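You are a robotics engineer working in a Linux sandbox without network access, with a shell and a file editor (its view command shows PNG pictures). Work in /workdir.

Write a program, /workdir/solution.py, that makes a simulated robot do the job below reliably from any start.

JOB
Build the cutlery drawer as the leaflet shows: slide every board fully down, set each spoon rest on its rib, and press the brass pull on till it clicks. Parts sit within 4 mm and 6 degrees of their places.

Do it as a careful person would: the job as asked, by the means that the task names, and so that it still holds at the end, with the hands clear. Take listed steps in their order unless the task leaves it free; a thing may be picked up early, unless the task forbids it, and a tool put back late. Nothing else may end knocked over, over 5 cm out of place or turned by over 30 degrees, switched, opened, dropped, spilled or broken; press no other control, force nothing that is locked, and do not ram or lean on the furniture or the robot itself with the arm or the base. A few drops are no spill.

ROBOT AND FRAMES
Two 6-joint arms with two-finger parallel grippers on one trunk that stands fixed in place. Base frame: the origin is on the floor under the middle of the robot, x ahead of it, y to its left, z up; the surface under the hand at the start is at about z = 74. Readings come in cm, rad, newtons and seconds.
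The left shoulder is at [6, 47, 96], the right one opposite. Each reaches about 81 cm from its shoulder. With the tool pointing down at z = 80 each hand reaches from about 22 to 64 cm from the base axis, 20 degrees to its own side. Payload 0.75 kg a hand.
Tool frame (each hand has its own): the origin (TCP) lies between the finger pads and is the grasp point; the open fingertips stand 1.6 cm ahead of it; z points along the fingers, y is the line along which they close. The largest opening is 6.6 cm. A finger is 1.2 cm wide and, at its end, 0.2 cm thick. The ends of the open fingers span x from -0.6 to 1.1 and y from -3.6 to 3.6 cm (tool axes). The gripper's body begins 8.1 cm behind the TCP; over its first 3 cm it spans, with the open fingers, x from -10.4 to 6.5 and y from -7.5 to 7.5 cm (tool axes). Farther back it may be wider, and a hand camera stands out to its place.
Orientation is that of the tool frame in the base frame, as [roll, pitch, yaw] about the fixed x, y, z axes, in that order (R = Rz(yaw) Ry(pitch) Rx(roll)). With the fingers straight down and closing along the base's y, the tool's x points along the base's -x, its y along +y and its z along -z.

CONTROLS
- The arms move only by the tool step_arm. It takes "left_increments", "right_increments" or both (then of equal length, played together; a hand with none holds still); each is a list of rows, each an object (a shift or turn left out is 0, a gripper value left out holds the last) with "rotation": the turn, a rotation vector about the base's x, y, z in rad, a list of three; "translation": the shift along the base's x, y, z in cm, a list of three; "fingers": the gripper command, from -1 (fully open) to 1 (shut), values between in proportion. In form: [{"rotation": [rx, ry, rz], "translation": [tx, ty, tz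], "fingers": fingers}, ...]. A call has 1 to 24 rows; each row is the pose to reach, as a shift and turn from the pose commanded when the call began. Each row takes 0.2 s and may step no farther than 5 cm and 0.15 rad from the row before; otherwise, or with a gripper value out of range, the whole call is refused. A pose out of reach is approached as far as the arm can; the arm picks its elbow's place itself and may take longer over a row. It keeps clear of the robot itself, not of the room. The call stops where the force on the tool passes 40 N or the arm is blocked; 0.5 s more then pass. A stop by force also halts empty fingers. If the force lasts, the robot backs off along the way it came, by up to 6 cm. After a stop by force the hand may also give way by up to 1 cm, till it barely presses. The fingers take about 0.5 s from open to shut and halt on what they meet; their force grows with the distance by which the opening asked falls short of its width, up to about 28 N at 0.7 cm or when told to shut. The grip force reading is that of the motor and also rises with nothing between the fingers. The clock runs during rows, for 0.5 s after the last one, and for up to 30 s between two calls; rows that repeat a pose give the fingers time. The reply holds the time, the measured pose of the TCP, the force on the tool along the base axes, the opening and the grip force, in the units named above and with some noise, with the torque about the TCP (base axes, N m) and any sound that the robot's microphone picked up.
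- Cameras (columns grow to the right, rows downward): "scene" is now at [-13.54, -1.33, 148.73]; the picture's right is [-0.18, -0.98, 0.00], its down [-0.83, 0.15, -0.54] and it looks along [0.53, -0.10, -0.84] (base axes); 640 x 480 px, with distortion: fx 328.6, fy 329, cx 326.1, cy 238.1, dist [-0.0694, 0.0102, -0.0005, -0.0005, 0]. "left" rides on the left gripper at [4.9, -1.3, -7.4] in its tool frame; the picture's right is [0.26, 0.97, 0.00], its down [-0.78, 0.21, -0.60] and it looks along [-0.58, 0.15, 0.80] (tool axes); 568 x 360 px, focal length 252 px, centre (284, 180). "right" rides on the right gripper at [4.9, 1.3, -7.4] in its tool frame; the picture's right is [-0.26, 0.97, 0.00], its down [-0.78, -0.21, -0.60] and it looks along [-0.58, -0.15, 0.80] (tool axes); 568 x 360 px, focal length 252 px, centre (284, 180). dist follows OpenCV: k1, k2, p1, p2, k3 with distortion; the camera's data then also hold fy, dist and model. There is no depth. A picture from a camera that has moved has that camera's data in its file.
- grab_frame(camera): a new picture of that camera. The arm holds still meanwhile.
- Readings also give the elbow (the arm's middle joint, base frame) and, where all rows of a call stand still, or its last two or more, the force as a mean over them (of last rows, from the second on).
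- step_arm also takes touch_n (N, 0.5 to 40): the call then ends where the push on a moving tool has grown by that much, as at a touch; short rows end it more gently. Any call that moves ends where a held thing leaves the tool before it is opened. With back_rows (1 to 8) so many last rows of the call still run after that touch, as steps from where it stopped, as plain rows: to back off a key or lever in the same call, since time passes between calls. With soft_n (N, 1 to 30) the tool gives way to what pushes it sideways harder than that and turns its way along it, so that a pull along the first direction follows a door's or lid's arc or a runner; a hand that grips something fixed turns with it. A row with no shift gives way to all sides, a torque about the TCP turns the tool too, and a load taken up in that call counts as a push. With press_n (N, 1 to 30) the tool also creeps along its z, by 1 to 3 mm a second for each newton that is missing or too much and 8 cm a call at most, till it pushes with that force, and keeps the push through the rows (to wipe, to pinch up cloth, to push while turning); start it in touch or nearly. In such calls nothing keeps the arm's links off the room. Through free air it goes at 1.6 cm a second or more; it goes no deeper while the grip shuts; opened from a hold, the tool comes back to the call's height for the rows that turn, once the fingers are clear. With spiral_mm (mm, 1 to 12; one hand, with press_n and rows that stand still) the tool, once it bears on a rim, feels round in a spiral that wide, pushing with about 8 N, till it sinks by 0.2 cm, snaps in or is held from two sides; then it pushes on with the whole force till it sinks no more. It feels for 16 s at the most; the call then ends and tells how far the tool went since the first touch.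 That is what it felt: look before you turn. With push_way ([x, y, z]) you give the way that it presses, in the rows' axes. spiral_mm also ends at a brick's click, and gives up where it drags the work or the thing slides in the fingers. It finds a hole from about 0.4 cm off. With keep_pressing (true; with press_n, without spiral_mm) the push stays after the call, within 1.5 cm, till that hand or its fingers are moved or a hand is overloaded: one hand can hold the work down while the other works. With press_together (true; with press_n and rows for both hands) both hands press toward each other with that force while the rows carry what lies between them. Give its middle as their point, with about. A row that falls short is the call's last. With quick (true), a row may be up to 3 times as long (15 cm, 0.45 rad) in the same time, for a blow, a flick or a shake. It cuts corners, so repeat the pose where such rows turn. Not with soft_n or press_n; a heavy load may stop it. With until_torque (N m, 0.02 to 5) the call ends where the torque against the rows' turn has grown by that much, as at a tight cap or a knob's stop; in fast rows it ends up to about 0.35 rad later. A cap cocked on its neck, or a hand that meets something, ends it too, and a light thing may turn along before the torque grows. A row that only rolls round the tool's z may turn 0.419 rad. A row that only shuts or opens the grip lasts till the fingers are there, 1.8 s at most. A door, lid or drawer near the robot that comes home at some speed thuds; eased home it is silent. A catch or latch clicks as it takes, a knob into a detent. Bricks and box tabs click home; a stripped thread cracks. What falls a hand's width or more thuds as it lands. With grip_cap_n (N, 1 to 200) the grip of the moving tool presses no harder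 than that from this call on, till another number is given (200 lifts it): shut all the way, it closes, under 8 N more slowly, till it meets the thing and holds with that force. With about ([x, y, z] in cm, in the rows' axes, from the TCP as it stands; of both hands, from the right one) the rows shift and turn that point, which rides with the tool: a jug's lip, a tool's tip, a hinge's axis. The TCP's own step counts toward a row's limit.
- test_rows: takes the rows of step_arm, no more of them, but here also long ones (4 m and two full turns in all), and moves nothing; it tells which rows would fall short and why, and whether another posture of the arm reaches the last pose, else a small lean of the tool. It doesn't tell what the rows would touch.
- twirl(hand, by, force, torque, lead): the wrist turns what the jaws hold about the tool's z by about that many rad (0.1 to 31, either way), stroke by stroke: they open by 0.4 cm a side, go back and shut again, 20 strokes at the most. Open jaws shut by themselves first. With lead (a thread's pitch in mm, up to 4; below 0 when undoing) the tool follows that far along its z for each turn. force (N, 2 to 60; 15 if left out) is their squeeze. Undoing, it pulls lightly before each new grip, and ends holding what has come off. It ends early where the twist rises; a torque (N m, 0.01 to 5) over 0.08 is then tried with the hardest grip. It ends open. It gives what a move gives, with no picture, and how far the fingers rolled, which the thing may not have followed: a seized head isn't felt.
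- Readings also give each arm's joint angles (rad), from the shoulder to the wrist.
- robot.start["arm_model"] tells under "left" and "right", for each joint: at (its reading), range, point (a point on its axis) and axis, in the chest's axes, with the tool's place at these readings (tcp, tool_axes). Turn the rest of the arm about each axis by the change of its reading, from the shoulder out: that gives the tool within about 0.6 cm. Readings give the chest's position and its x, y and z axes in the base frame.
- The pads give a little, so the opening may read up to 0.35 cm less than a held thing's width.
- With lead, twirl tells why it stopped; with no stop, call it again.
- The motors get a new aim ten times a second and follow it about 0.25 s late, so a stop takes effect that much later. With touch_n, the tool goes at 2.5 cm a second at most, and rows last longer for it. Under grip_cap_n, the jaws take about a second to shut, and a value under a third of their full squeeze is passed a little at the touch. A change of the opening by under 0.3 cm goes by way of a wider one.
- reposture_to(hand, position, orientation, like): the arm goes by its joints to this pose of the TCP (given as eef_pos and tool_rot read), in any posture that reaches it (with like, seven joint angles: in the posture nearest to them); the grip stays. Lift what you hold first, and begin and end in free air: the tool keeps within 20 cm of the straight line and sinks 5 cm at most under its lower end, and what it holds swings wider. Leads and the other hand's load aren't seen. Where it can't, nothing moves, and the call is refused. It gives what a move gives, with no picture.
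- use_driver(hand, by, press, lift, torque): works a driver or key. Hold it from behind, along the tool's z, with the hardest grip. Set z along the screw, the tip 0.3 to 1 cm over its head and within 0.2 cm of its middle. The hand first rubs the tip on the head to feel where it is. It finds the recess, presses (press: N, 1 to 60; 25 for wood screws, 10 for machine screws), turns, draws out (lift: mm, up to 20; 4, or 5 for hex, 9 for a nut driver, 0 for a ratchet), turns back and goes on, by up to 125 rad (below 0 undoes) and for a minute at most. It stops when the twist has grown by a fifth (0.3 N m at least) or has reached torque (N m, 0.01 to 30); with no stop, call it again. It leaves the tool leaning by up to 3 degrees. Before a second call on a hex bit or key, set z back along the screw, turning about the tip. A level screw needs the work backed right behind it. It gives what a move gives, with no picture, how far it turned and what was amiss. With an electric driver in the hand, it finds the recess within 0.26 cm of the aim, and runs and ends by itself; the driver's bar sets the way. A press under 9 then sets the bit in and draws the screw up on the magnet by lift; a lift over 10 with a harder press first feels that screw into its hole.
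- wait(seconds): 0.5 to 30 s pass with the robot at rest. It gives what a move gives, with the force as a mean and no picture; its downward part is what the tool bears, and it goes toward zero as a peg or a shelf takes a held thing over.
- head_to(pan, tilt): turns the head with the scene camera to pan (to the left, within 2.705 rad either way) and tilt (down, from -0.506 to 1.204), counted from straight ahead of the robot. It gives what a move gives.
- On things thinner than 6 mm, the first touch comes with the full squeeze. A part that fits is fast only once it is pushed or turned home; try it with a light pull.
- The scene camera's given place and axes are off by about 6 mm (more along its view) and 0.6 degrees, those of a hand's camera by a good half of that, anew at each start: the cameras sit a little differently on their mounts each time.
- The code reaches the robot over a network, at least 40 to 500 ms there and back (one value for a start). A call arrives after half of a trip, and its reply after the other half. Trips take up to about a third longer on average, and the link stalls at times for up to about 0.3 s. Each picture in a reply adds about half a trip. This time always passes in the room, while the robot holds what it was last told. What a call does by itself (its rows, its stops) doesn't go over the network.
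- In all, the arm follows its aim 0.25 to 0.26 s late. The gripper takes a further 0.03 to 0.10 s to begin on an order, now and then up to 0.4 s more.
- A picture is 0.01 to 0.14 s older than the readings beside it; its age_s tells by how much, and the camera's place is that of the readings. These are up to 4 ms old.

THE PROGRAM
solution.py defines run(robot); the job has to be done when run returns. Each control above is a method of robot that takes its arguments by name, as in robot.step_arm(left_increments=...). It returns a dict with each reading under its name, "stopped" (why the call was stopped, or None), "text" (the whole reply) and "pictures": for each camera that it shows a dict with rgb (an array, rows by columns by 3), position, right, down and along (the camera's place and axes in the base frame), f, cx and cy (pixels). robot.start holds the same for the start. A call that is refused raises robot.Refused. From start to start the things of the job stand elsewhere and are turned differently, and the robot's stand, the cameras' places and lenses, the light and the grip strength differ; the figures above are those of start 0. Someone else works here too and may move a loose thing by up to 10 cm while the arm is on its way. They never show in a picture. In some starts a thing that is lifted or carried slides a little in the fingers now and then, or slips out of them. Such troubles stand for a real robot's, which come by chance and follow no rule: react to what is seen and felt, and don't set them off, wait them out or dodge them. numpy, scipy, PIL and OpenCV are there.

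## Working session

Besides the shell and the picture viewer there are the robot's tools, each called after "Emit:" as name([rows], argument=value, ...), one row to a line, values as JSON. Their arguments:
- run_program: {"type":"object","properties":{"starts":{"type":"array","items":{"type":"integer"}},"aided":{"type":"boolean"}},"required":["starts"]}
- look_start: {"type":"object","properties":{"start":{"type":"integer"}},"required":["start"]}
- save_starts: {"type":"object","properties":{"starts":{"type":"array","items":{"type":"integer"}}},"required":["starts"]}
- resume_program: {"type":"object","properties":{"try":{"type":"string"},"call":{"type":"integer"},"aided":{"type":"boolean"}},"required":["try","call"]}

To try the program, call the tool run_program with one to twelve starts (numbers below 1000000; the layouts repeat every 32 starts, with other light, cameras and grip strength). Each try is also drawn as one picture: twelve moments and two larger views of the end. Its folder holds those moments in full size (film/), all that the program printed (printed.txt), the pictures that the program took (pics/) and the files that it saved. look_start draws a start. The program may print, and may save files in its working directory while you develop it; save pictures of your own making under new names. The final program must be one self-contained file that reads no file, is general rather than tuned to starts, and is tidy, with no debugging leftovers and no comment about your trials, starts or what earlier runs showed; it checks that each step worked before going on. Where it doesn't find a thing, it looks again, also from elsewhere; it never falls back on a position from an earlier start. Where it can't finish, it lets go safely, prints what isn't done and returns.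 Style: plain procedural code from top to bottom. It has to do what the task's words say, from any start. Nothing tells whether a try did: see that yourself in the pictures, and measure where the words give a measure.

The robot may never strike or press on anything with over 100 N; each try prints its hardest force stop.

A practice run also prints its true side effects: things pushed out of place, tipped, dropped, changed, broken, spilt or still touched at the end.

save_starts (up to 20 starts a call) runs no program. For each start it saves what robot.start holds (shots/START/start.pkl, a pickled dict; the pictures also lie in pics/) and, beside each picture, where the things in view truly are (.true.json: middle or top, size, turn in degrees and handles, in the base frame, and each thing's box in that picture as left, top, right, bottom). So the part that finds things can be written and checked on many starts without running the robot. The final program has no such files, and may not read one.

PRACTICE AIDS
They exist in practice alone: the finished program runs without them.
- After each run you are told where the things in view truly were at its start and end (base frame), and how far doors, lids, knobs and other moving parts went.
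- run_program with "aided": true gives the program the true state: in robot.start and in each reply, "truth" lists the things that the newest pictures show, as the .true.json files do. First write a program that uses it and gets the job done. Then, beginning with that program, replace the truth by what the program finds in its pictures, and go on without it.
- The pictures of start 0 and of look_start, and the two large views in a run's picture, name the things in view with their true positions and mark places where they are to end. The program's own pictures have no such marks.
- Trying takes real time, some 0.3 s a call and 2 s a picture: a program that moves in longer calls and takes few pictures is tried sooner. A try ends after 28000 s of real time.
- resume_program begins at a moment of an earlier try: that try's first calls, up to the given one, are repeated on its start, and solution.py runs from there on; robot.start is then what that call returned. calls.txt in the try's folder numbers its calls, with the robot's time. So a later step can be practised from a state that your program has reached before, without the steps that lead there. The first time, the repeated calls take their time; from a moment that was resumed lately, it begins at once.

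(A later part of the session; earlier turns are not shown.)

```bash
cd /workdir && cat src/g_plan.py src/h_skills.py
```

```text
# ------------------------------------------------------------------ what goes where, and by which grip

SEATS = {                      # in the shell's frame, in the order of the leaflet
    'end board': [flat(END_X[0], 0, QUARTER, FLOOR_Z), flat(END_X[1], 0, -QUARTER, FLOOR_Z)],
    'long divider': [flat(LONG_X, y, 0, FLOOR_Z) for y in LONG_Y],
    'cross divider': [flat(x, 0, QUARTER, FLOOR_Z) for x in CROSS_X],
    'spoon rest': [flat(RIB_X, y, QUARTER, FLOOR_Z) for y in RIB_Y],
    'front': [flat(18.2, 0, QUARTER, 0.3)],
    'pull': [flat(18.2, 0, QUARTER, 7.02)]}
EITHER_WAY = ('cross divider', 'spoon rest')
ENTRY = {'end board': 6.1, 'long divider': 6.1, 'cross divider': 6.1, 'spoon rest': 4.8, 'front': 3.1, 'pull': 1.4}
GRIP_SPOTS = {                 # x of the spots, their y and heights, the width there, and the opening that comes to it
    'shell': ((-12.5, -7, -2, 1, 6.7, 12.4), 11.29, (6.0,), 1.22, 3.8),
    'end board': ((-2.7, -1.7, 1.7, 2.7), 0, (4.2, 5.0), 0.9, 2.5),
    'long divider': ((-6, -3, 0, 2, 7), 0, (3.4, 4.2), 0.6, 2.3),
    'cross divider': ((-2.73, 2.73), 0, (3.6, 4.3), 0.6, 2.3),
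    'spoon rest': ((0,), 0, (2.2, 2.6), 2.4, 4.4),
    'front': ((-4, 0, 4), 0, (7.2, 7.9), 1.5, 3.3),
    'pull': ((0,), -1, (2.2,), 4.0, 5.8)}


def grips(kind):
    """Tool poses in the thing's frame, and what speaks against each."""
    spots, y, heights, _, _ = GRIP_SPOTS[kind]
    choices = list(itertools.product(spots, (y, -y) if kind == 'shell' else (y,), heights, (1, -1), range(-36, 37, 9)))
    poses = [pose(rot_y(np.radians(lean)) @ np.diag([-side, side, -1]), (x, y, z + 1.6 * np.cos(np.radians(lean)) - 1.6))
             for x, y, z, side, lean in choices]
    return np.array(poses), np.array([(lean / 27) ** 2 + 0.08 * abs(x) + 2 * (z - heights[0]) for x, _, z, _, lean in choices])


def jaws(kind, grip):
    """The width that a grip takes, and the opening that comes to it."""
    return GRIP_SPOTS[kind][3:] if abs(grip[1, 1]) > 0.5 else (np.ptp(SHAPES[kind].outline @ grip[:3, 1]), 6.6)


def ease_at(hand, tools, lift):
    """How well the hand reaches these poses and those above them; the robot won't go close to its own plate."""
    ease = np.minimum(joints_for(hand, tools)[1], joints_for(hand, shift(z=lift) @ tools)[1] + 0.3)
    return np.minimum(ease, tools[..., 0, 3] - 22)


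def grip_quality(hand, tools, opening, things):
    """How well the hand can come down to each of these poses among the things; below 0 it can't."""
    quality, spheres = ease_at(hand, tools, 3.5), hand_spheres(hand, opening)
    for z in (0, 1.5, 3, 5):
        good = quality > 0
        quality[good] = np.minimum(quality[good], 10 * (room(moved(shift(z=z) @ tools[good], spheres), things) - 0.15))
    return quality


def pick_quality(hand, part, shells=None):
    """How well each grip picks the part up: with the shell where it stands, or at each of these poses."""
    tools, opening = place(part) @ grips(part.kind)[0], GRIP_SPOTS[part.kind][4]
    if shells is None:
        return grip_quality(hand, tools, opening, obstacles(but=[part]))[None]
    quality = np.tile(grip_quality(hand, tools, opening, obstacles(but=[part] + in_shell())), (len(shells), 1))
    near = np.flatnonzero(np.linalg.norm(shells[:, :3, 3] - place(part)[:3, 3], axis=1) < 32)
    spheres, back = hand_spheres(hand, opening), np.linalg.inv(shells[near])
    spheres = np.vstack([spheres[:1], spheres[(spheres[:, 3] > 0.9) & (spheres[:, 2] > -6)]])
    for k in np.flatnonzero(quality[0] > 0):
        placed = moved(back @ tools[k], spheres)
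        gap = box_distance(placed[..., :3], np.array([-17.4, -12.4, 0]), np.array([18.5, 12.4, 7.5])) - placed[..., 3]
        quality[near, k] = np.minimum(quality[near, k], 3 * (gap.min(1) - 0.7))
    return quality


def ways_to_seat(job, shells=None):
    """Each hand, part, seat and turn, with how good each grip is for it (below 0: no good) at each pose of the shell."""
    (kind, seats, parts), stands = job, place(W.shell)[None] if shells is None else shells
    poses, costs = grips(kind)
    built = [(thing.shape, place_in(thing, W.shell)) for thing in in_shell() if thing not in parts]
    for hand in HANDS if parts else ():
        picks = [pick_quality(hand, part, shells) for part in parts]
        spheres = hand_spheres(hand, GRIP_SPOTS[kind][3] + 0.8)
        for seat, turn in itertools.product(seats, (0, np.pi) if kind in EITHER_WAY else (0,)):
            goal = SEATS[kind][seat] @ pose(rot_z(turn))
            k = np.flatnonzero((np.max(picks, (0, 1)) > 0) & (room(moved(goal @ poses, spheres), built, 0) > 0.25))
            ease = ease_at(hand, stands[:, None] @ (goal @ poses[k]), ENTRY[kind] + 1)
            for part, pick_ease in zip(parts, picks) if len(k) else ():
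                values = 2 + 2 * np.sqrt(ease.clip(0, 4)) + 0.7 * np.sqrt(pick_ease[:, k].clip(0, 2)) - costs[k]
                values = np.where(np.minimum(ease, pick_ease[:, k]) > 0, values.clip(0.1), -1)
                yield SimpleNamespace(part=part, seat=seat, goal=goal, hand=hand, grips=poses[k], values=values)


def open_jobs():
    """For each step of the leaflet that isn't done: the kind of part, its free seats, and the parts still to go in."""
    jobs = []
    for kind, seats in SEATS.items():
        parts = [thing for thing in W.things if thing.kind == kind]
        free = [seat for seat in range(len(seats)) if seat not in [part.seat for part in parts]]
        if free:
            jobs.append((kind, free, [part for part in parts if part.seat is None]))
    return jobs


def best_way():
    """The best way to go on with the shell where it stands, or None."""
    ways = [way for way in ways_to_seat(open_jobs()[0]) if way.values.max() > 0]
    for way in ways:
        values = way.values[0] + W.random.normal(size=len(way.grips)) * 0.3 * min(W.setbacks, 3)
        way.grip, way.value = way.grips[np.argmax(np.where(way.values[0] > 0, values, -9))], values.max()
    return max(ways, key=lambda way: way.value, default=None)


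# ------------------------------------------------------------------ setting a part aside

def loose_grips(part):
    """Sets of grips to move a part by. A small one may be taken by its sides or by its ends, from all round."""
    if part.kind not in ('spoon rest', 'pull'):
        return [grips(part.kind)[0]]
    pinch = (0, 0, 1.3) if part.kind == 'spoon rest' else (0, -1, 1.2)
    choices = list(itertools.product((0, np.pi), np.radians(range(0, 360, 9)), (0.3, 0.7)))
    return [np.array([pose(rot_z(closing + side) @ rot_y(lean), pinch) @ shift(z=depth - 1.6) for side, lean, depth in choices])
            for closing in (0, QUARTER)]


def place_aside(part, choices):
    """The best of the choices (hand, grip, quality) and a free place to set the part down: upright, or nearer to that."""
    others, stances = obstacles(but=[part]), np.array(resting(part.kind, part.fallen))
    uprightness = stances[:, 2, 2].round()
    stances = stances[(np.abs(stances[:, 2, 2] - uprightness) < 0.01) & (uprightness >= min(round(place(part)[2, 2]) + 1, 1))]
    spots = W.random.uniform((W.table_edge + 4, -57, TABLE_Z), (62, 45, TABLE_Z), (3000, 3))
    targets = np.array([shift(*spot) @ stances[W.random.integers(len(stances))] for spot in spots])
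    clear = room(moved(targets, np.pad(part.shape.outline[::3], ((0, 0), (0, 1)))), others, 0)
    handy = np.max([ease_at('right', targets @ grip, 3.5) for grip in grips(part.kind)[0][[4, 13]]], 0)
    liking = np.minimum(clear, 6) + np.clip(handy, -4, 4) + np.minimum(np.abs(spots[:, 1]), 45) / 6 + 10 * targets[:, 2, 2]
    chosen = [k for k in np.argsort(-liking) if clear[k] > 2][:200]
    options = []
    for hand, grip, quality in choices if chosen else ():
        opening = jaws(part.kind, grip)[1]
        least = np.minimum(grip_quality(hand, targets[chosen] @ grip, opening, others), quality)
        value = liking[chosen] + 5 * np.sqrt(np.clip(least, 0, 4)) - 3 * (place(part) @ grip)[2, 2] - opening
        n = np.argmax(np.where(least > 0, value, -99))
        if least[n] > 0:
            options.append(SimpleNamespace(part=part, hand=hand, grip=grip, target=targets[chosen[n]], value=value[n]))
    return max(options, key=lambda option: option.value, default=None)


def way_aside(part):
    choices = []
    for hand, poses in itertools.product(HANDS, loose_grips(part)):
        quality = grip_quality(hand, place(part) @ poses, jaws(part.kind, poses[0])[1], obstacles(but=[part]))
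        choices += [(hand, poses[k], quality[k]) for k in np.flatnonzero(quality > 0)]
    return place_aside(part, choices)


# ------------------------------------------------------------------ where the shell should stand

CELL_TURN = np.radians(5)
STAYING = 3.0                  # what it is worth not to have to slide the shell


def shell_routes(things):
    """The poses to which the shell can be slid, how long the way is, and for each the pose before it on the way."""
    origin, free = np.array([0.0, -60.0]), np.ones((200, 240), np.uint8)
    free[:37] = 0
    others = np.vstack([carry(T, shape.outline) for shape, T in things])
    others = others[others[:, 2] < TABLE_Z + 9]
    free[tuple(np.clip(np.round((others[:, :2] - origin) * 2).astype(int), 0, (199, 239)).T)] = 0
    distance = cv2.distanceTransform(free, cv2.DIST_L2, 5) / 2
    start = place(W.shell)
    rim = np.vstack([carry(place_in(thing, W.shell), thing.shape.outline) for thing in in_shell()])[:, :2]
    corners = cv2.boxPoints(cv2.minAreaRect(rim.astype(np.float32)))
    rim = np.vstack([np.linspace(corners[k - 1], corners[k], 24, endpoint=False) for k in range(4)])
    xs = start[0, 3] + np.arange(np.floor(28 - start[0, 3]), np.ceil(66 - start[0, 3]))
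    ys = start[1, 3] + np.arange(np.floor(-28 - start[1, 3]), np.ceil(22 - start[1, 3]))
    X, Y, A = np.meshgrid(xs, ys, yaw_of(start) + CELL_TURN * np.arange(72), indexing='ij')
    gap = np.full(X.shape, 9.0)
    for u, v in rim:
        i = np.round((X + u * np.cos(A[0, 0]) - v * np.sin(A[0, 0]) - origin[0]) * 2).astype(int)
        j = np.round((Y + u * np.sin(A[0, 0]) + v * np.cos(A[0, 0]) - origin[1]) * 2).astype(int)
        gap = np.minimum(gap, distance[i.clip(0, 199), j.clip(0, 239)])
    first = np.abs(xs - start[0, 3]).argmin(), np.abs(ys - start[1, 3]).argmin(), 0
    near = (np.hypot(X - X[first], Y - Y[first]) < 2.5) & (np.abs(wrap(A - A[first])) < 0.1)
    usable = near | ((gap > 0.7) & (X > min(W.table_edge + 7, X[first])))
    number = np.where(usable, np.cumsum(usable).reshape(usable.shape) - 1, -1)
    padded = np.pad(np.pad(number, ((1, 1), (1, 1), (0, 0)), constant_values=-1), ((0, 0), (0, 0), (1, 1)), 'wrap')
    sources, targets, lengths = [], [], []
    for i, j, k in itertools.product(range(3), repeat=3):
        beside = padded[i:i + len(xs), j:j + len(ys), k:k + 72][usable]
        length = np.linalg.norm([i - 1, j - 1, 1.5 * (k - 1)]) * (1 + 3 / (gap[usable] + 0.2) ** 2)
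        sources.append(np.flatnonzero(beside >= 0))
        targets.append(beside[beside >= 0])
        lengths.append(length[beside >= 0])
    graph = sparse.csr_matrix((np.concatenate(lengths), (np.concatenate(sources), np.concatenate(targets))))
    length, before = dijkstra(graph, indices=number[first], return_predecessors=True)
    poses = np.array([flat(*cell) for cell in zip(X[usable], Y[usable], A[usable])])
    return poses, np.where((gap[usable] > 1) | (length == 0), length, np.inf), before


def better_shell_path(without=None):
    """The way to the pose in which the most of the next parts can go in (None if none can), and how good that is."""
    poses, length, before = shell_routes(obstacles(but=in_shell() + [without])[:-1])
    cells = np.r_[length.argmin(), W.random.permutation(np.flatnonzero(np.isfinite(length)))[:2500]]
    score, going = np.r_[STAYING, -0.03 * length[cells[1:]]], np.arange(len(cells))
    for number, job in enumerate(open_jobs()):
        (kind, seats, parts), shells = job, poses[cells[going]]
        values = -np.ones((len(seats) + len(parts), len(going)))
        for way in ways_to_seat(job, shells):
            value = np.where((shells @ way.goal)[:, 0, 3] > W.table_edge, way.values.max(1), -1)
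            rows = [seats.index(way.seat), len(seats) + parts.index(way.part)]
            values[rows] = np.maximum(values[rows], value)
        score[going] += np.maximum(values, 0).sum(0) / (2 + 0.6 * number)
        if number == 0:
            score[values.max(0) < 0] = -np.inf
        going = going[(values[:len(seats)].min(0) > 0) & np.isfinite(score[going])]
        if not len(going):
            break
    path = [cells[score.argmax()]]
    while before[path[-1]] >= 0:
        path.append(before[path[-1]])
    return poses[path[::-1]] if np.isfinite(score.max()) else None, score.max()


def hold_on_shell(path):
    """The hand and grip that take the shell farthest along the path with the least twist, and how far that is."""
    (poses, costs), options = grips('shell'), []
    built = [(thing.shape, place_in(thing, W.shell)) for thing in in_shell()[1:]]
    tools = path[:, None] @ poses
    ahead = np.array([offset(T, path[min(k + 3, len(path) - 1)]) for k, T in enumerate(path)])[:, None]
    lever = poses[:, 0, 3] * ahead[..., 1] - poses[:, 1, 3] * ahead[..., 0]
    torque = np.abs(120 * ahead[..., 5] - lever) / (np.linalg.norm(ahead * [1, 1, 0, 0, 0, 11], axis=-1) + 1e-6)
    for hand in HANDS:
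        spheres = hand_spheres(hand, GRIP_SPOTS['shell'][4])
        good = (joints_for(hand, tools)[1] > 1.2) & (room(moved(poses, spheres), built, 0) > 0.3)
        good[0] &= ease_at(hand, tools[0], 3.5) > 0.3
        for k in range(0, len(path), 3):
            good[k, good[k]] = room(moved(tools[k, good[k]], spheres), obstacles(but=in_shell())) > 0.5
        good = good.cumprod(0)
        score = (good * np.clip(1.3 - torque / 12, 0.1, 1)).sum(0) - costs
        options += [(score[k], hand, poses[k], good[:, k].sum() - 1) for k in np.flatnonzero(good.sum(0) > 1)]
    return max(options, key=lambda option: option[0])[1:] if options else None


# ------------------------------------------------------------------ where to look from

def viewpoints(hand, spots, distances, most=120):
    """Postures, clear of everything, from which the hand's camera faces one of the spots."""
    count, lens = 15 * most, W.lens[hand]
    heading, drop = W.random.uniform(-np.pi, np.pi, count), W.random.uniform(0.35, 1.45, count)
    sight = np.c_[np.cos(heading) * np.cos(drop), np.sin(heading) * np.cos(drop), -np.sin(drop)]
    eyes = spots[W.random.integers(len(spots), size=count)] - sight * W.random.uniform(*distances, (count, 1))
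    raise_aim = rot_x(np.arctan(-0.5 * lens.K[1, 2] / lens.K[1, 1]))
    cameras = np.array([pose(rot_z(a) @ rot_y(QUARTER + b) @ rot_z(roll) @ raise_aim, eye)
                        for a, b, roll, eye in zip(heading, drop, W.random.uniform(-np.pi, np.pi, count), eyes)])
    return usable(hand, cameras @ inv(place_in(W.camera[hand], W.arm[hand])), most)


def usable(hand, tools, most):
    joints, ease = joints_for(hand, tools)
    joints = joints[(ease > 1) & (np.abs(joints[:, 3]) < 1.7)][:most]
    return joints[arm_room(hand, joints) > 3] if len(joints) else joints


def edges_in_view(hand, q, wanted):
    now, W.q[hand] = W.q[hand], q - W.arm[hand].T
    view = SimpleNamespace(name=hand, K=W.lens[hand].K, size=W.lens[hand].size, T=place(W.camera[hand]))
    scene = bodies()
    W.q[hand] = now
    return view, scene, edge_samples(view, scene, wanted, 9.0)


def expected_doubt(hand, q, part, prior):
    """How unsure the part's ends would still be, relative to the shell, after a picture from this posture."""
    view, scene, S = edges_in_view(hand, q, [part] + in_shell())
    G = sample_twists(view, S) @ adjoint(place(part))
    J = np.c_[G * (S.body == [body[0] for body in scene].index(part))[:, None], G]
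    information = J.T @ (J * sample_weights(view, S, np.where(np.abs(S.sign) > 0.25, 1.5, 0.15))[:, None])
    information[:6, :6] += np.linalg.inv(prior)
    information[6:, 6:] += np.diag(spread(0.5, 1) ** -2)
    half = part.shape.high[0]
    return np.sqrt(np.diag(np.linalg.inv(information))[:6] @ np.array([1.3, 1.3, 1, 2, half, 1.3 * half]) ** 2)


def watch(hand, part, anew=False):
    """Takes the hand to where its camera best shows how the part lies in the shell."""
    if W.opening[hand] < 6:
        set_fingers(hand, 6.6)
    now, J = true_joints(hand), twist_in(part, W.shell)
    prior = 2 * J @ W.cov @ J.T + np.diag(spread(0.1, (0.3, 1.5, 0.3)) ** 2)
    ends = carry(place(part), [(x * part.shape.high[0], 0, 1) for x in (-0.8, -0.3, 0.3, 0.8)])
    joints, options = viewpoints(hand, ends, (14, 32), 160)[:45], []
    if not anew and arm_room(hand, [now])[0] > 3:
        options.append((0.9 * expected_doubt(hand, now, part, prior), now))
    for _ in range(2):
        for q in joints:
            if not anew or np.linalg.norm(offset(tool_at(hand, now), tool_at(hand, q))[:3]) > 8:
                options.append((expected_doubt(hand, q, part, prior) * (1 + 0.05 * np.abs(q - now).max()), q))
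        options.sort(key=lambda option: option[0])
        nearby = [tool_at(hand, q) @ nudge(W.random.normal(size=6) * spread(2.5, 9)) for _, q in options[:4] * 12]
        joints = usable(hand, np.array(nearby), 48)[:20] if nearby else []
    return any(route(hand, q) is not None and travel(hand, q) for _, q in options[:6])
# ------------------------------------------------------------------ taking hold

def lift(hand, height, opening=None):
    """Raises the hand straight up as far as the arm allows, and from the shoulder beyond that."""
    top = place(W.arm[hand])[2, 3] + height
    for _ in range(3):
        T = place(W.arm[hand])
        rise = top - T[2, 3]
        if rise < 1.2:
            break
        straight = max([z for z in np.linspace(0, rise, 8) if joints_for(hand, shift(z=z) @ T)[1] > -0.3], default=0)
        path = line(hand, W.arm[hand], shift(z=straight) @ T, 1.0)
        drive(hand, path + [raised(path[-1], z / 50) for z in np.arange(1, rise - straight + 0.5)], opening)


def let_go(hand, opening):
    set_fingers(hand, opening)
    W.held[hand] = None
    fade(W.hand[hand], np.eye(4), 0.5, SLACK)


def grasp(hand, thing, grip):
    """Brings the fingers round the thing, by sight, and shuts them. Tells whether they hold it."""
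    (W.width[hand], opening), expected = jaws(thing.kind, grip), place(thing)
    over = carry(expected, thing.shape.outline)[:, 2].max() - (expected @ grip)[2, 3] + 2.4
    if not travel(hand, above(hand, expected @ grip, over + 3), opening):
        return False
    if abs(W.opening[hand] - opening) > 0.3:
        set_fingers(hand, opening)
    for height in (over, 0):
        look(hand)
        if not is_seen(thing) or np.linalg.norm(offset(expected, place(thing)) * [1, 1, 1, 8, 8, 8]) > 3:
            thing.sure = is_seen(thing)
            lift(hand, 3)
            return False
        T = shift(z=height) @ place(thing) @ grip
        glide(hand, W.hand[hand], T)
        settle(hand, W.hand[hand], T, spread((0.25, 0.15, 0.25), (1.5, 2, 1.2)), 2)
    set_fingers(hand, 0)
    if holds(hand):
        return True
    let_go(hand, opening)
    lift(hand, over + 2)
    thing.sure = False
    return False


def holds(hand):
    return abs(W.opening[hand] + 0.12 - W.width[hand]) < 0.3


def pick(way):
    hand, part = way.hand, way.part
    if not grasp(hand, part, way.grip):
        return False
    rise = 8.5 - carry(part.T, part.shape.outline)[:, 2].min() if part.parent is W.shell else 5
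    attach(part, W.hand[hand])
    W.held[hand] = part
    lift(hand, rise)
    loosen(part, spread((0.12, 0.4, 0.12), (4, 2, 3)), way.grip)
    closing = np.abs(way.grip[:3, 1]) > 0.5
    constrain(part, W.hand[hand], inv(way.grip), spread(np.where(closing, 0.1, 3), np.where(closing, 30, 0.8)))
    look(hand)
    return holds(hand)


def set_down(way):
    """Stands the held part on the table and lets go of it."""
    hand, part = way.hand, way.part
    if not travel(hand, above(hand, way.target @ inv(part.T), 5)) or not holds(hand):
        return False
    for height in (1.2, -0.1):
        allow_motion(part, 0.7)
        look(hand)
        glide(hand, part, shift(z=height) @ way.target, 0.4, free=height > 0)
    attach(part, None)
    let_go(hand, jaws(part.kind, way.grip)[1])
    lift(hand, 6)
    T = place(part)
    put(part, None, shift(*(T - way.target)[:2, 3]) @ way.target, spread((0.4, 0.4, 0.05), (0.5, 0.5, 4)), upright=True)
    look(hand)
    part.sure, part.fallen = is_seen(part), way.target[2, 2] < 0.5 or not is_seen(part)
    return True


def press(hand, point, depth, force):
    """Pushes straight down on a point and eases off again. Each joint is commanded on by as much as it gives."""
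    q, T = true_joints(hand), place(W.hand[hand])
    give = -force * joint_twists(hand, q, point)[2] / STIFFNESS
    drive(hand, np.linspace(q, joints_to(hand, W.hand[hand], shift(z=-depth) @ T) + give, 9)[1:], free=False)
    eased = true_joints(hand)
    drive(hand, np.linspace(eased + give, eased, 5)[1:], free=False)


def poke(thing, spot, depth, force):
    """Presses down on a spot of a thing with the shut fingertips."""
    choices = list(itertools.product(range(4), range(-36, 37, 12)))
    turns = np.array([pose(rot_z(yaw_of(place(thing)) + k * QUARTER) @ rot_y(np.radians(180 + lean))) @ shift(-0.19, 0, -1.62)
                      for k, lean in choices])
    costs = np.array([(lean / 27) ** 2 + 0.5 * (k % 2 == 0) for k, lean in choices])
    tools = shift(*carry(place(thing), spot)) @ turns
    quality = np.array([grip_quality(hand, shift(z=0.5) @ tools, 0, obstacles(but=[thing])) for hand in HANDS])
    side, k = np.unravel_index(np.where(quality > 0, np.sqrt(np.clip(quality, 0, 4)) - costs, -9).argmax(), quality.shape)
    hand = HANDS[side]
    if quality[side, k] <= 0 or not travel(hand, above(hand, tools[k], 5)):
        return
    look(hand)
    set_fingers(hand, 0.15)
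    for height in (1.5, 0.4):
        T = shift(*carry(place(thing), spot) + height * UP) @ turns[k]
        glide(hand, W.hand[hand], T, 0.6)
        settle(hand, W.hand[hand], T, spread((0.2, 0.2, 0.3), 3), 2)
        look(hand)
    press(hand, carry(place(thing), spot), depth + 0.4, force)
    glide(hand, W.hand[hand], shift(z=1.5) @ T, 0.25)
    lift(hand, 5)
    set_fingers(hand, 6.6)


# ------------------------------------------------------------------ sliding the shell

def drag(hand, path):
    """Leads the gripped shell along the path by sight. Returns the step of the path that it has come to."""
    shell, at, stalled, lead = W.shell, 0, 0, np.zeros(2)
    grip = place_in(W.hand[hand], shell)
    while stalled < 3:
        before, tool = place(shell), place(W.hand[hand])
        T = path[min(at + 2, len(path) - 1)] @ grip
        T[:3, :3] = rot_z(np.clip(wrap(yaw_of(tool @ inv(grip)) - yaw_of(before)), -0.3, 0.3)) @ T[:3, :3]
        T[:2, 3] += lead + np.clip(tool - before @ grip, -1, 1)[:2, 3]
        if joints_for(hand, T)[1] < -0.2 or not glide(hand, W.hand[hand], T, 0.8, free=False):
            break
        lead = np.clip(0.7 * (T - place(W.hand[hand]))[:2, 3], -2.5, 2.5)
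        carried = place(W.hand[hand]) @ inv(tool) @ before
        shell.T = flat(*carried[:2, 3], yaw_of(carried), before[2, 3])
        loosen(shell, spread((0.6, 0.6, 0.02), (0.1, 0.1, 3.5)), upright=True)
        look('scene', in_shell())
        look(hand, in_shell())
        misses = [np.linalg.norm(offset(place(shell), T) * [1, 1, 0, 0, 0, 14]) for T in path[at:at + 4]]
        at, stalled = at + np.argmin(misses), 0 if np.argmin(misses) else stalled + 1
        if at == len(path) - 1 or W.opening[hand] < 0.6:
            break
    glide(hand, W.hand[hand], place(W.hand[hand]), free=False)
    return at


def slide_shell(path):
    """Slides the shell along the path, with a new grip where need be. Tells whether it has come to the end."""
    for _ in range(5):
        hold = hold_on_shell(path)
        if hold is None:
            return False
        hand, grip, last = hold
        park(OTHER[hand])
        if not grasp(hand, W.shell, grip):
            return False
        path = path[drag(hand, path[:last + 1]):]
        let_go(hand, GRIP_SPOTS['shell'][4])
        lift(hand, 5)
        allow_motion(W.shell, 0.5)
        look(hand, in_shell())
        path[0] = place(W.shell)
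        if len(path) < 3:
            return True
    return False
```

```bash
cd /workdir && cat src/i_seat.py src/y_run.py
```

```text
# ------------------------------------------------------------------ leading a part to its seat

GUIDES = {'long divider': 'end board', 'cross divider': 'long divider', 'spoon rest': 'long divider'}


def seated(kind):
    return [thing for thing in W.things if thing.kind == kind and thing.seat is not None]


def seat_pose(way):
    """Where the part has to end; the parts that hold it may lie a little off their own seats."""
    kind, goal = way.part.kind, way.goal.copy()
    if kind == 'pull':
        return place(seated('front')[0]) @ inv(SEATS['front'][0]) @ goal
    if kind in GUIDES:
        guides, marks = seated(GUIDES[kind]), [(-9, 0, 3), (9, 0, 3)]
        points = np.vstack([carry(guide.T, marks) for guide in guides])
        meant = np.vstack([carry(SEATS[guide.kind][guide.seat], marks) for guide in guides])
        slope, aside = np.polyfit(meant[:, 0], (points - meant)[:, 1], 1)
        goal[1, 3] += (aside + slope * goal[0, 3]) * min((10.7 - abs(goal[1, 3])) / 5.2, 1)
        goal = goal @ pose(rot_z(slope * (kind == 'long divider')))
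    return place(W.shell) @ goal


def standoff(way):
    """How far along and across the part comes down beside its seat, so as to pass the tabs or a wall."""
    if way.part.kind == 'spoon rest' and abs(way.goal[1, 3]) > LONG_Y[2]:
        return -0.45 * np.sign(way.goal[1, 3] * way.goal[1, 0]), 0
    return 0, -0.7 * (way.part.kind == 'front')


def misfit(way):
    """Shift and turn of the part from its seat; the shift along it is taken a little above its lower edge."""
    miss = offset(seat_pose(way), place(way.part))
    return miss + [1.2 * miss[4], 0, 0, 0, 0, 0]


def end_heights(way):
    half = way.part.shape.high[0]
    return carry(inv(seat_pose(way)) @ place(way.part), [(-half, 0, 0), (half, 0, 0)])[:, 2]


def gauge(way, touched=0.0, own=False):
    """Looks at the held part. If it has touched, it may have turned in the fingers and pushed the others."""
    allow_motion(way.part, touched)
    for thing in in_shell():
        allow_motion(thing, touched * (0.1 if thing is W.shell else 0.3))
    for camera in (way.hand, OTHER[way.hand])[1 - own:]:
        look(camera, [way.part] + in_shell())


def trim(way, moves, free=False):
    """Moves the part through rows of (along, across, up, turn). Sideways only the wrist moves: the big joints stick."""
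    hand, T, q = way.hand, place(way.part), true_joints(way.hand)
    J = np.kron(np.eye(2), rot_z(-yaw_of(T))) @ joint_twists(hand, q, carry(T, (0, 0, 1.2)))
    joints, moves = np.zeros((4, 6)), np.array(moves)
    joints[[0, 1, 3], 3:] = np.linalg.inv(J[[0, 1, 5], 3:]).T
    drop = min(moves[:, 2].min(), -0.3)
    joints[2] = (joints_to(hand, way.part, shift(z=drop) @ T) - q) / drop
    return drive(hand, q + moves @ joints, free=free)


def ramp(move, count):
    return np.outer(np.arange(1, count + 1) / count, move)


def wave(count, period):
    return np.sin(2 * np.pi * np.arange(1, count + 1) / period)


def lower(way, height, stride=0.4, free=False, aside=(0, 0)):
    """Takes the part squarely to this height over its seat."""
    glide(way.hand, way.part, seat_pose(way) @ shift(*aside, height), stride, free=free)


def hover(way, height, aside):
    """Brings the part, from above, squarely to this height over its seat."""
    for _ in range(3):
        miss = misfit(way) - [*aside, height, 0, 0, 0]
        if (np.abs(miss) < spread((0.35, 0.35, 0.45), (1.5, min(8 / way.part.shape.high[0], 1.5), 3))).all():
            break
        if miss[2] < 0.6:
            lower(way, height + 0.9, 0.4, True, aside)
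        lower(way, height, 0.25, True, aside)
        gauge(way)


def sink(way, level, swings, aside=(0, 0)):
    """Lowers the part slowly past a level at which it may catch, swinging it by so much along, across and at its ends."""
    top, (along, across, ends), count = min(level + 0.3, misfit(way)[2]), swings, 36
    start = np.r_[aside, top, 0] - misfit(way)[[0, 1, 2, 5]]
    rows = start + np.c_[along * wave(count, 18), across * wave(count, 12), np.linspace(0, level - 0.45 - top, count),
                         ends / way.part.shape.high[0] * wave(count, 12)]
    trim(way, np.vstack([ramp(start, int(abs(start[2]) / 0.2) + 2), rows, rows[-1] + ramp([0, 0, -0.45, 0], 4)]))
    gauge(way, 1)
    return end_heights(way).max() < level - 0.45


def centre(way, tolerance):
    """Sets a part midway between the ends of its play."""
    for _ in range(5):
        miss = misfit(way)[0]
        if abs(miss) < tolerance:
            break
        trim(way, ramp([-miss, 0, 0, 0], 2))
        gauge(way, 0.2)


def withdraw(way, height):
    """Takes the part up to this height over its seat for another try."""
    glide(way.hand, way.part, shift(z=height - end_heights(way).min()) @ place(way.part), 0.4)
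    gauge(way, 0.7)


# ------------------------------------------------------------------ putting each kind of part in

def enter(way, level, aside):
    """Lowers both ends of a board past the mouths of their grooves."""
    half = way.part.shape.high[0]
    sink(way, level, (0, 0, 0.25), aside)
    for _ in range(3):
        heights, miss = end_heights(way) - level, misfit(way)
        side = np.sign(heights[0] - heights[1])
        astray = miss[1] + side * half * miss[5]
        if heights.max() < -0.5 or heights.min() > -0.35 or heights.min() < -0.2 * half or abs(astray) > 0.3:
            break
        swing = 0.15 / half * wave(24, 12) - miss[5] / 2
        pushed = ramp([0.15 * side - miss[0], -astray / 2, 0, 0], 6)[np.arange(24).clip(0, 5)]
        trim(way, pushed + np.c_[np.linspace(0, 0.1 * side, 24), -side * half * swing, np.linspace(0, -0.4, 24), swing])
        gauge(way, 1)
    return end_heights(way).max() < level - 0.5


def slide_down(way, height):
    """Takes a board that has entered its grooves down to this height. Tells whether it has come there."""
    lower(way, min(end_heights(way).min() - 0.3, ENTRY[way.part.kind] - 2), 0.25)
    gauge(way, 0.7)
    if end_heights(way).max() > ENTRY[way.part.kind] - 1.1:
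        return False
    lower(way, height)
    gauge(way, 0.5, own=True)
    return end_heights(way).max() < height + 0.7 and abs(misfit(way)[1]) < 0.35


def put_board(way, aside):
    if not enter(way, ENTRY[way.part.kind], aside) or not slide_down(way, 0.55):
        return False
    centre(way, 0.035 if way.part.kind == 'long divider' else 0.07)
    trim(way, ramp([0, 0, -misfit(way)[2], 0], 4))
    return True


def put_cross(way, aside):
    """Into the grooves of the walls, then into the slots of the long dividers, then with its own slots over these."""
    if not enter(way, ENTRY[way.part.kind], aside):
        return False
    for level in (4.8, 2.4):
        for _ in range(2):
            if end_heights(way).min() > level + 0.9:
                lower(way, level + 0.5, 0.3)
            if end_heights(way).max() < level - 0.45 or sink(way, level, (0.2, 0.1, 0.05)):
                break
        else:
            return False
    lower(way, -0.2, 0.3)
    gauge(way, 0.5)
    return end_heights(way).max() < 0.5


def put_rest(way, aside):
    """In between the long dividers, then over its rib."""
    if not sink(way, ENTRY['spoon rest'], (0.15, 0, 0), aside):
        return False
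    lower(way, 1.4, 0.3)
    watch(OTHER[way.hand], way.part)
    gauge(way, 0.5, own=True)
    for attempt in range(4):
        if misfit(way)[2] > 2.5:
            break
        sink(way, 0.6, (0, 0.12, 0), aside * attempt)
        if misfit(way)[2] < 0.25:
            return True
        withdraw(way, 1.6)
    return False


def put_front(way, aside):
    """With its channels against the ends of the walls, then down over the tabs."""
    trim(way, ramp([aside[0], 0.1, 0, 0] - misfit(way)[[0, 1, 2, 5]] * [1, 1, 0, 1], 6))
    gauge(way, 0.3)
    if not sink(way, ENTRY['front'], (0.15, 0, 0), aside + [0, 0.1]):
        return False
    if abs(misfit(way)[1]) + abs(misfit(way)[5]) * 11 > 0.35:
        return False
    lower(way, -0.2, 0.25)
    gauge(way, 0.5, own=True)
    return end_heights(way).max() < 0.4


def put_pull(way, aside):
    """Its legs over the front's edge, then pressed on ever harder till it clicks."""
    clicks = W.clicks
    sink(way, ENTRY['pull'], (0, 0.1, 0), aside)
    if W.clicks > clicks:
        return True
    if misfit(way)[2] > ENTRY['pull'] - 0.15 or abs(misfit(way)[1]) > 0.15:
        return False
    for force in (6, 9, 12):
        centre(way, 0.04)
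        press(way.hand, place(way.part)[:3, 3], misfit(way)[2], force)
        gauge(way, 0.6, own=True)
        if W.clicks > clicks:
            return True
    return False


PUT = {'end board': put_board, 'long divider': put_board, 'cross divider': put_cross, 'spoon rest': put_rest,
       'front': put_front, 'pull': put_pull}


def put_in(way):
    level = ENTRY[way.part.kind]
    for attempt in range(6):
        if not holds(way.hand) or not is_seen(way.part):
            break
        hover(way, level + 1, standoff(way))
        if PUT[way.part.kind](way, W.random.normal(size=2) * 0.04 * min(attempt, 3)):
            return True
        withdraw(way, level + 1.8)
        if attempt % 2 or not is_seen(way.part):
            watch(OTHER[way.hand], way.part, anew=True)
            gauge(way)
    return False


def leave(way):
    """Lets go of the part where it is in the shell, and takes the hand away."""
    hand, part = way.hand, way.part
    part.seat, part.home = way.seat, inv(place(W.shell)) @ seat_pose(way)
    attach(part, W.shell)
    let_go(hand, GRIP_SPOTS[part.kind][3] + 1.1)
    lift(hand, max(8.7 - place_in(W.hand[hand], W.shell)[2, 3], 0) + 4)
    set_fingers(hand, 6.6)


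def sits(way):
    """Checks from two sides that the part has come all the way down to its seat."""
    part, half = way.part, way.part.shape.high[0]
    loosen(part, spread((0.15, 0.06, 0.25), (0.7, min(12 / half, 3), 3 / half)))
    look(way.hand, in_shell())
    watch(OTHER[way.hand], part)
    look(OTHER[way.hand], in_shell())
    return is_seen(part) and end_heights(way).max() < 0.25 and (np.abs(misfit(way)) < spread(0.35, 5)).all()


def make_sure(way):
    """Presses on a part that has stayed too high. If it still doesn't sit, it counts as loose again."""
    part = way.part
    for force in (6, 14, None):
        if sits(way):
            return True
        heights = end_heights(way)
        if force is None or not is_seen(part) or heights.max() < 0.2 or np.abs(misfit(way)[:2]).max() > 0.5:
            break
        spot = np.clip((heights[1] - heights[0]) / heights.max(), -0.75, 0.75) * part.shape.high[0]
        poke(part, (spot, 0, part.shape.high[2]), heights.max(), force)
    part.seat, part.sure = None, is_seen(part)
    return False


def bring(way):
    """Carries the part over its seat, and has the other hand look at it from two sides."""
    hand, part, level = way.hand, way.part, ENTRY[way.part.kind]
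    T = seat_pose(way) @ shift(*standoff(way), level + 1) @ inv(part.T)
    if joints_for(hand, T)[1] < -0.6 or not travel(hand, above(hand, T, max(3.5, 9.5 - level - way.goal[2, 3]))):
        return False
    allow_motion(part, 1.2)
    for attempt in range(3):
        if not holds(hand):
            return False
        watch(OTHER[hand], part, attempt > 0)
        gauge(way, 0.7 * attempt, own=attempt > 0)
        if (part.share or 0) > FOUND + 0.08:
            break
    W.shell.sure = is_seen(W.shell)
    if not is_seen(part) or not W.shell.sure:
        return False
    lower(way, level + 1.1, 0.4, True, standoff(way))
    watch(OTHER[hand], part, True)
    gauge(way, own=True)
    return True




# ------------------------------------------------------------------ the job

def take_stock():
    """Looks over the table with the hands out of the way, and searches for what isn't where it was taken to be."""
    for hand in HANDS:
        park(hand)
    look('scene')
    for thing in movables():
        thing.sure &= thing.seat is not None or thing.share is None or thing.share > 0.3
    due = [thing for thing in W.missing if thing.kind in SEATS or thing is W.shell]
    for thing in [thing for thing in movables() if not thing.sure] + due:
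        find_again(thing)


def get_rid_of(way):
    """Empties the hand after a failure: what it still holds is set down, and what it has lost will be searched for."""
    hand, part = way.hand, way.part
    if W.held[hand] and holds(hand):
        aside = place_aside(part, [(hand, inv(part.T), 4)])
        if aside and set_down(aside):
            return
        glide(hand, part, shift(z=TABLE_Z - carry(place(part), part.shape.outline)[:, 2].min()) @ place(part), 0.5, free=False)
    if W.held[hand]:
        attach(part, None)
        part.sure, part.fallen = False, True
        lose(part)
        let_go(hand, 6.6)
        lift(hand, 5)


def fit_part(way):
    if pick(way):
        for _ in range(3):
            if bring(way) and put_in(way):
                leave(way)
                return make_sure(way)
            if not holds(way.hand) or not W.shell.sure and not find_again(W.shell):
                break
    get_rid_of(way)
    return False


def make_room():
    """Sets aside the part that is due if it lies badly, or else the thing that is most in the way."""
    parts = open_jobs()[0][2]
    part = parts[W.setbacks % len(parts)]
    if part.kind == 'pull' and 0.8 < place(part)[2, 2] < 0.97:
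        poke(part, (0, 0.3, 1.6), 0.4, 2)
        return inspect(part) and place(part)[2, 2] > 0.97
    loose = [thing for thing in movables() if thing.kind in ('spoon rest', 'pull', 'front') and thing.parent is None]
    order = sorted(loose, key=lambda thing: np.linalg.norm(place_in(thing, part)[:3, 3]))
    if part.fallen or part.parent is W.shell:
        order.insert(0, part)
    elif max(pick_quality(hand, part, shift(x=200)[None])[0, grips(part.kind)[1] < 0.5].max() for hand in HANDS) > 1.5:
        order.sort(key=lambda thing: -max(better_shell_path(thing)[1], 0) + 30 * (thing.kind == 'front'))
    for thing in order:
        way = way_aside(thing)
        if way:
            done = pick(way) and set_down(way)
            get_rid_of(way)
            return done
    return False


def build():
    """Goes through the leaflet. Before each part it slides the shell or clears the way where that is needed."""
    slides = 0
    for _ in range(60):
        take_stock()
        if W.shell not in W.things or not open_jobs() or not open_jobs()[0][2] or W.setbacks > 7:
            return
        way = best_way()
        path = better_shell_path()[0] if (way is None and slides < 4) or (way and way.value < 5.3 and not slides) else None
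        if path is not None and len(path) > 2:
            slides += 1
            W.setbacks += not slide_shell(path)
        elif way is None:
            slides = 0
            W.setbacks += 2 - make_room()
        elif fit_part(way):
            slides, W.setbacks = 0, 0
        else:
            W.setbacks += 1


def run(robot):
    begin(robot)
    try:
        if survey():
            build()
    except robot.Refused as refusal:
        print('The robot refused a command:', refusal)
    for hand in HANDS:
        if W.held[hand]:
            get_rid_of(SimpleNamespace(hand=hand, part=W.held[hand]))
        park(hand)
    undone = [f'{len(seats)} x {kind}' for kind, seats, _ in open_jobs()]
    print('Not done: ' + ', '.join(undone) if undone else 'The drawer is built.')
```

```bash
cd /workdir && cat src/j_survey.py sim.py sh.sh lk.py ed.py
```

```text
# ------------------------------------------------------------------ getting to know the scene

WHOLE_TABLE = (20, 76, -68, 46)
FIRM = (0.03, 0.2)             # play in height and lean of what stands right on the table


def aim_head(pan, tilt):
    W.robot.head_to(pan=pan, tilt=tilt)
    picture = W.robot.grab_frame(camera='scene')['pictures']['scene']
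    put(W.camera['scene'], None, camera_pose(picture), SCENE_MOUNT)
    return make_view('scene', picture['rgb'])


def list_things():
    W.shell = new_thing('shell')
    W.missing = [W.shell]
    for kind, slots in RACK_SLOTS.items():
        W.missing.append(new_thing(kind))
        for board, y in slots:
            put(new_thing(board), W.missing[-1], shift(0, y, 0.6), spread((0.3, 0.06, 0.03), (1, 0.1, 0.3)))
    W.missing += [new_thing(kind) for kind in ['leaflet', 'front', 'pull'] + ['spoon rest'] * 4 + ['stand']]


def search(thing, view, area=WHOLE_TABLE, least=0.6):
    """Searches a picture for a thing, in the ways in which it may stand or lie."""
    kind = thing.kind
    if kind in RACK_SLOTS:
        return find(thing, view, headings(12, 3), (30, 62, 8, 50) if kind == 'left rack' else (30, 62, -55, -12), FIRM, 0.5)
    if kind == 'leaflet':
        return find(thing, view, [T @ LEAFLET_LEAN for T in headings(36, 3, -90)], (58, 84, -24, 18), (0.3, 2), 0.45)
    if kind == 'stand':
        return find(thing, view, headings(30, 10), (20, 45, -45, -20), FIRM, 0.62)
    play = (1, 6) if thing.fallen else {'shell': FIRM, 'spoon rest': FIRM, 'pull': (0.5, 3)}.get(kind, (0.4, 1))
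    found = find(thing, view, resting(kind, thing.fallen), area, play, 0.45 if kind == 'shell' else least)
    thing.sure = found and kind in ('shell', 'spoon rest') and not thing.fallen and thing.share > 0.7 and thing.lead > 0.05
    return found


def peer(hand, point, distances, liking, margin=3):
    """Takes a picture of a point from the clear posture that is liked best."""
    joints = viewpoints(hand, np.array([point]), distances, 200)
    joints = joints[arm_room(hand, joints) > margin] if len(joints) else joints
    for q in sorted(joints, key=liking, reverse=True)[:4]:
        if travel(hand, q, 6.6):
            return take_view(hand)
    return None


def hand_near(point):
    hand = 'left' if point[1] > 0 else 'right'
    return OTHER[hand] if W.held[hand] else hand


def eye_at(hand, q):
    return (tool_at(hand, q) @ W.camera[hand].T)[:3, 3]


def calibrate_arm(hand):
    """Finds the offsets of an arm's joints from looks at the things, with the forearm rolled this way and that."""
    wanted, done = [thing for thing in movables() if thing.sure or thing is W.shell], 0
    point = place(W.shell)[:3, 3] * [1, 0.5, 1] - [0, 10 * MIRROR[hand], 0]

    def liking(q):
        return np.log(1 + len(edges_in_view(hand, q, wanted)[2].uv)) - abs(q[3] - (0, 1, -1)[done])

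    for _ in range(7):
        view = peer(hand, point, (30, 44), liking, 7)
        done += view is not None and fit_afresh(view, wanted, 0.66)
        if done == 3:
            break
    park(hand)
    return done > 0


def inspect(thing):
    """Looks at a thing from close by, till it is clear that it is there and which way round it stands."""
    hand, votes = hand_near(place(thing)[:3, 3]), []
    for _ in range(5):
        T = place(thing)
        point, axis = carry(T, thing.shape.middle), T[:3, int(thing.shape.radius > 5)]

        def liking(q):
            sight = point - eye_at(hand, q)
            count = len(edges_in_view(hand, q, [thing])[2].uv)
            return np.log(1 + count) + 4 * min(abs(sight @ axis) / np.linalg.norm(sight), 0.8) + 0.25 * W.random.normal()

        view = peer(hand, point, np.array([13, 22]) + thing.shape.radius, liking)
        if view is None:
            continue
        match(view, [other for other in movables() if other.sure])
        if not search(thing, view, around(point, 7), 0.65):
            return False
        votes.append((place(thing), thing.lead))
        if sum(lead if turned_apart(thing.kind, U, place(thing)) < 0.25 else -lead for U, lead in votes) > 0.11:
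            break
    thing.sure = True
    return True


def in_sight(eye, points):
    far = np.linalg.norm(points - eye, axis=1)
    return cast(bodies(), eye, (points - eye) / far[:, None])[0] > far


def hunt(thing, last_seen):
    """Searches for a part with the hands' cameras: near where it was last seen, and where the head can't see."""
    points = np.pad(pixel_grid(W.table_edge - 2, -66, 72, 44, 2).reshape(-1, 2), ((0, 0), (0, 1)), constant_values=TABLE_Z + 1.2)
    points = points[room(np.pad(points, ((0, 0), (0, 1)))[:, None], obstacles(), 0) > 0]
    chance = np.where(in_sight(place(W.camera['scene'])[:3, 3], points), 0.1, 1)
    chance /= 1 + (np.linalg.norm(points - last_seen, axis=1) / 15) ** 2
    near = cdist(points, points, 'chebyshev') < 11
    for _ in range(8):
        best = np.argmax(near @ chance)
        hand, spot = hand_near(points[best]), np.flatnonzero(near[best])
        view = peer(hand, points[best], np.array([24, 34]) + thing.shape.radius,
                    lambda q: in_sight(eye_at(hand, q), points[spot]) @ chance[spot])
        chance[spot] *= np.where(in_sight(eye_at(hand, true_joints(hand)), points[spot]), 0.05, 0.5)
        if view is not None:
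            match(view, movables())
            if search(thing, view, around(points[best], 12), 0.65) and inspect(thing):
                return True
    return False


def find_again(thing):
    """Searches for a thing that isn't where it was taken to be."""
    last_seen = place(thing)[:3, 3]
    lose(thing)
    for hand in HANDS:
        park(hand)
    view = take_view('scene')
    match(view, movables())
    if any(search(thing, view, area) and inspect(thing) for area in (around(last_seen, 15), WHOLE_TABLE)):
        return True
    return hunt(thing, last_seen)


def survey():
    """Finds all the things and the errors of both arms. Tells whether the work can begin."""
    for hand in HANDS:
        fit_afresh(make_view(hand, W.robot.start['pictures'][hand]['rgb']), [W.hand[hand]], 0.78)
    for hand in HANDS:
        park(hand)
    list_things()
    for pan, tilt in ((-0.15, 0.9), (0.1, 1.0), (-0.35, 1.0)):
        view = aim_head(pan, tilt)
        W.table_edge = table_edge(view)
        if movables():
            match(view, movables())
        for least in (0.75, 0.6):
            for thing in list(W.missing):
                search(thing, view, least=least if thing.kind == 'spoon rest' else 0.6)
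        if not any(thing.kind in ('shell', *RACK_SLOTS) for thing in W.missing):
            break
    else:
        return False
    if not all([calibrate_arm(hand) for hand in HANDS]):
        return False
    for thing in [thing for thing in W.things if not thing.sure]:
        inspect(thing)
    for thing in [thing for thing in W.missing if thing.kind not in FIXED]:
        hunt(thing, np.array([45, -40, TABLE_Z]))
    return W.shell in W.things
# kinematic test of the planner
from tf import *
import core as co
def setup(s,seed):
    r=start(s); co.begin(r); W=co.W; W.random=np.random.default_rng(seed)
    T=layout_truth(s); x=[t for t in T if t['name']=='long divider'][0]['centre'][0]
    def add(k,U):
        t=co.new_thing(k); co.put(t,None,U,spread(.01,.01)); W.things.append(t)
    for t in T: add(NAMES[t['name']],truth_pose(t))
    for k,p in (('left rack',(x,28.5)),('right rack',(x+3,-34.2)),('stand',(x-14,-32.6))): add(k,flat(*p,0))
    W.shell=[t for t in W.things if t.kind=='shell'][0]; W.table_edge=x-17.3
    for h in HANDS: W.q[h]=PARKED.copy()
    return W
out=[]
def drive(hand,path,opening=None,free=True):
    W=co.W; W.q[hand]=np.array(path[-1]); 
    if opening is not None: W.opening[hand]=opening
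    return True
def set_fingers(hand,o): co.W.opening[hand]=co.W.width[hand]-.12 if o==0 else o
def look(c,wanted=None):
    for t in wanted or co.W.things: t.share=1
    return True
def park(h):
    if not co.travel(h,PARKED): out.append('NOPARK')
def put_in(way): co.lower(way,0); return True
def watch(hand,part,anew=False):
    if os.environ.get('WATCH') and not _watch(hand,part,anew): out.append('NOWATCH')
_watch=co.watch
def sits(way): return True
def logged(n,f):
    def g(*a): r=f(*a); out.append(n(r,*a)); return r
    return g
vars(co).update(drive=drive,set_fingers=set_fingers,look=look,park=park,put_in=put_in,watch=watch,sits=sits,inspect=lambda t:True)
co.fit_part=logged(lambda r,w:f"{SHORT[w.part.kind]}{w.hand[0]}{w.value:.1f}"+('' if r else '!!'),co.fit_part)
co.slide_shell=logged(lambda r,p:f"<{len(p)}:{p[-1][0,3]:.0f},{p[-1][1,3]:.0f},{np.degrees(yaw_of(p[-1])):.0f}>"+('' if r else '!!'),co.slide_shell)
co.set_down=logged(lambda r,w:f"aside({SHORT[w.part.kind]})"+('' if r else '!!'),co.set_down)
co.make_room=logged(lambda r:'' if r else 'room!!',co.make_room)
for n in ('grasp','bring'): setattr(co,n,logged(lambda r,*a,n=n:'' if r else n+'!',getattr(co,n)))
if __name__=='__main__':
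  for s in map(int,sys.argv[1:]):
    W=setup(s%32,s); out.clear(); t0=time.time()
    try: co.build()
    except Exception: out.append(traceback.format_exc())
    print(s,'OK' if not co.open_jobs() else 'FAIL',' '.join(o for o in out if o),f'{time.time()-t0:.0f}s',flush=True)
#!/bin/sh
# sh.sh run [from to]: compact log
grep -v "look#\|CHECKP" /workdir/runs/$1*/log.txt -h | awk -F'[][]' -v a=${2:-0} -v b=${3:-99999} '$2>=a && $2<=b' | sed 's/ \[[-0-9., ]*\]$//; s/roll/r/; s/inhand/ih/; s/ cpu.*//; s/  */ /g' | cut -c1-140
from tf import *
# usage: lk.py run:call[:raw] ... ; shows fits
ims=[];lab=[]; sc=float(os.environ.get('S',1.3))
for a in sys.argv[1:]:
    p=a.split(':'); import glob; v,w=relook(glob.glob(f'runs/{p[0]}*/look{int(p[1]):04d}.pkl')[0]) if '_' in p[0] else relook(glob.glob(f'runs/{p[0]}_*/look{int(p[1]):04d}.pkl')[0])
    if 'pre' not in p: so._match(v,w)
    im=overlay(v,w,sc,5) if 'raw' not in p else cv2.resize(v.image[:,:,::-1].clip(0,255).astype(np.uint8),None,fx=sc,fy=sc,interpolation=cv2.INTER_CUBIC)
    ims.append(im); lab.append(a+' '+' '.join(f'{SHORT[t.kind]}{t.share*100:.0f}' for t in w if t.share is not None))
mont(ims,'v/a.png',int(os.environ.get('C',2)),labels=lab)
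import re
def sub(f,a,b):
    f='src/'+f if not f.endswith('.py') or '/' not in f else f
    s=open(f).read(); assert s.count(a)==1,(f,a,s.count(a)); open(f,'w').write(s.replace(a,b))
def func(f,name,new):
    f='src/'+f
    s=open(f).read(); i=re.search(r'^def '+name+r'\(',s,re.M).start(); j=re.search(r'\n\n\n|\Z',s[i:]).start()+i
    open(f,'w').write(s[:i]+new.strip('\n')+(s[j:] or '\n\n\n'))
```

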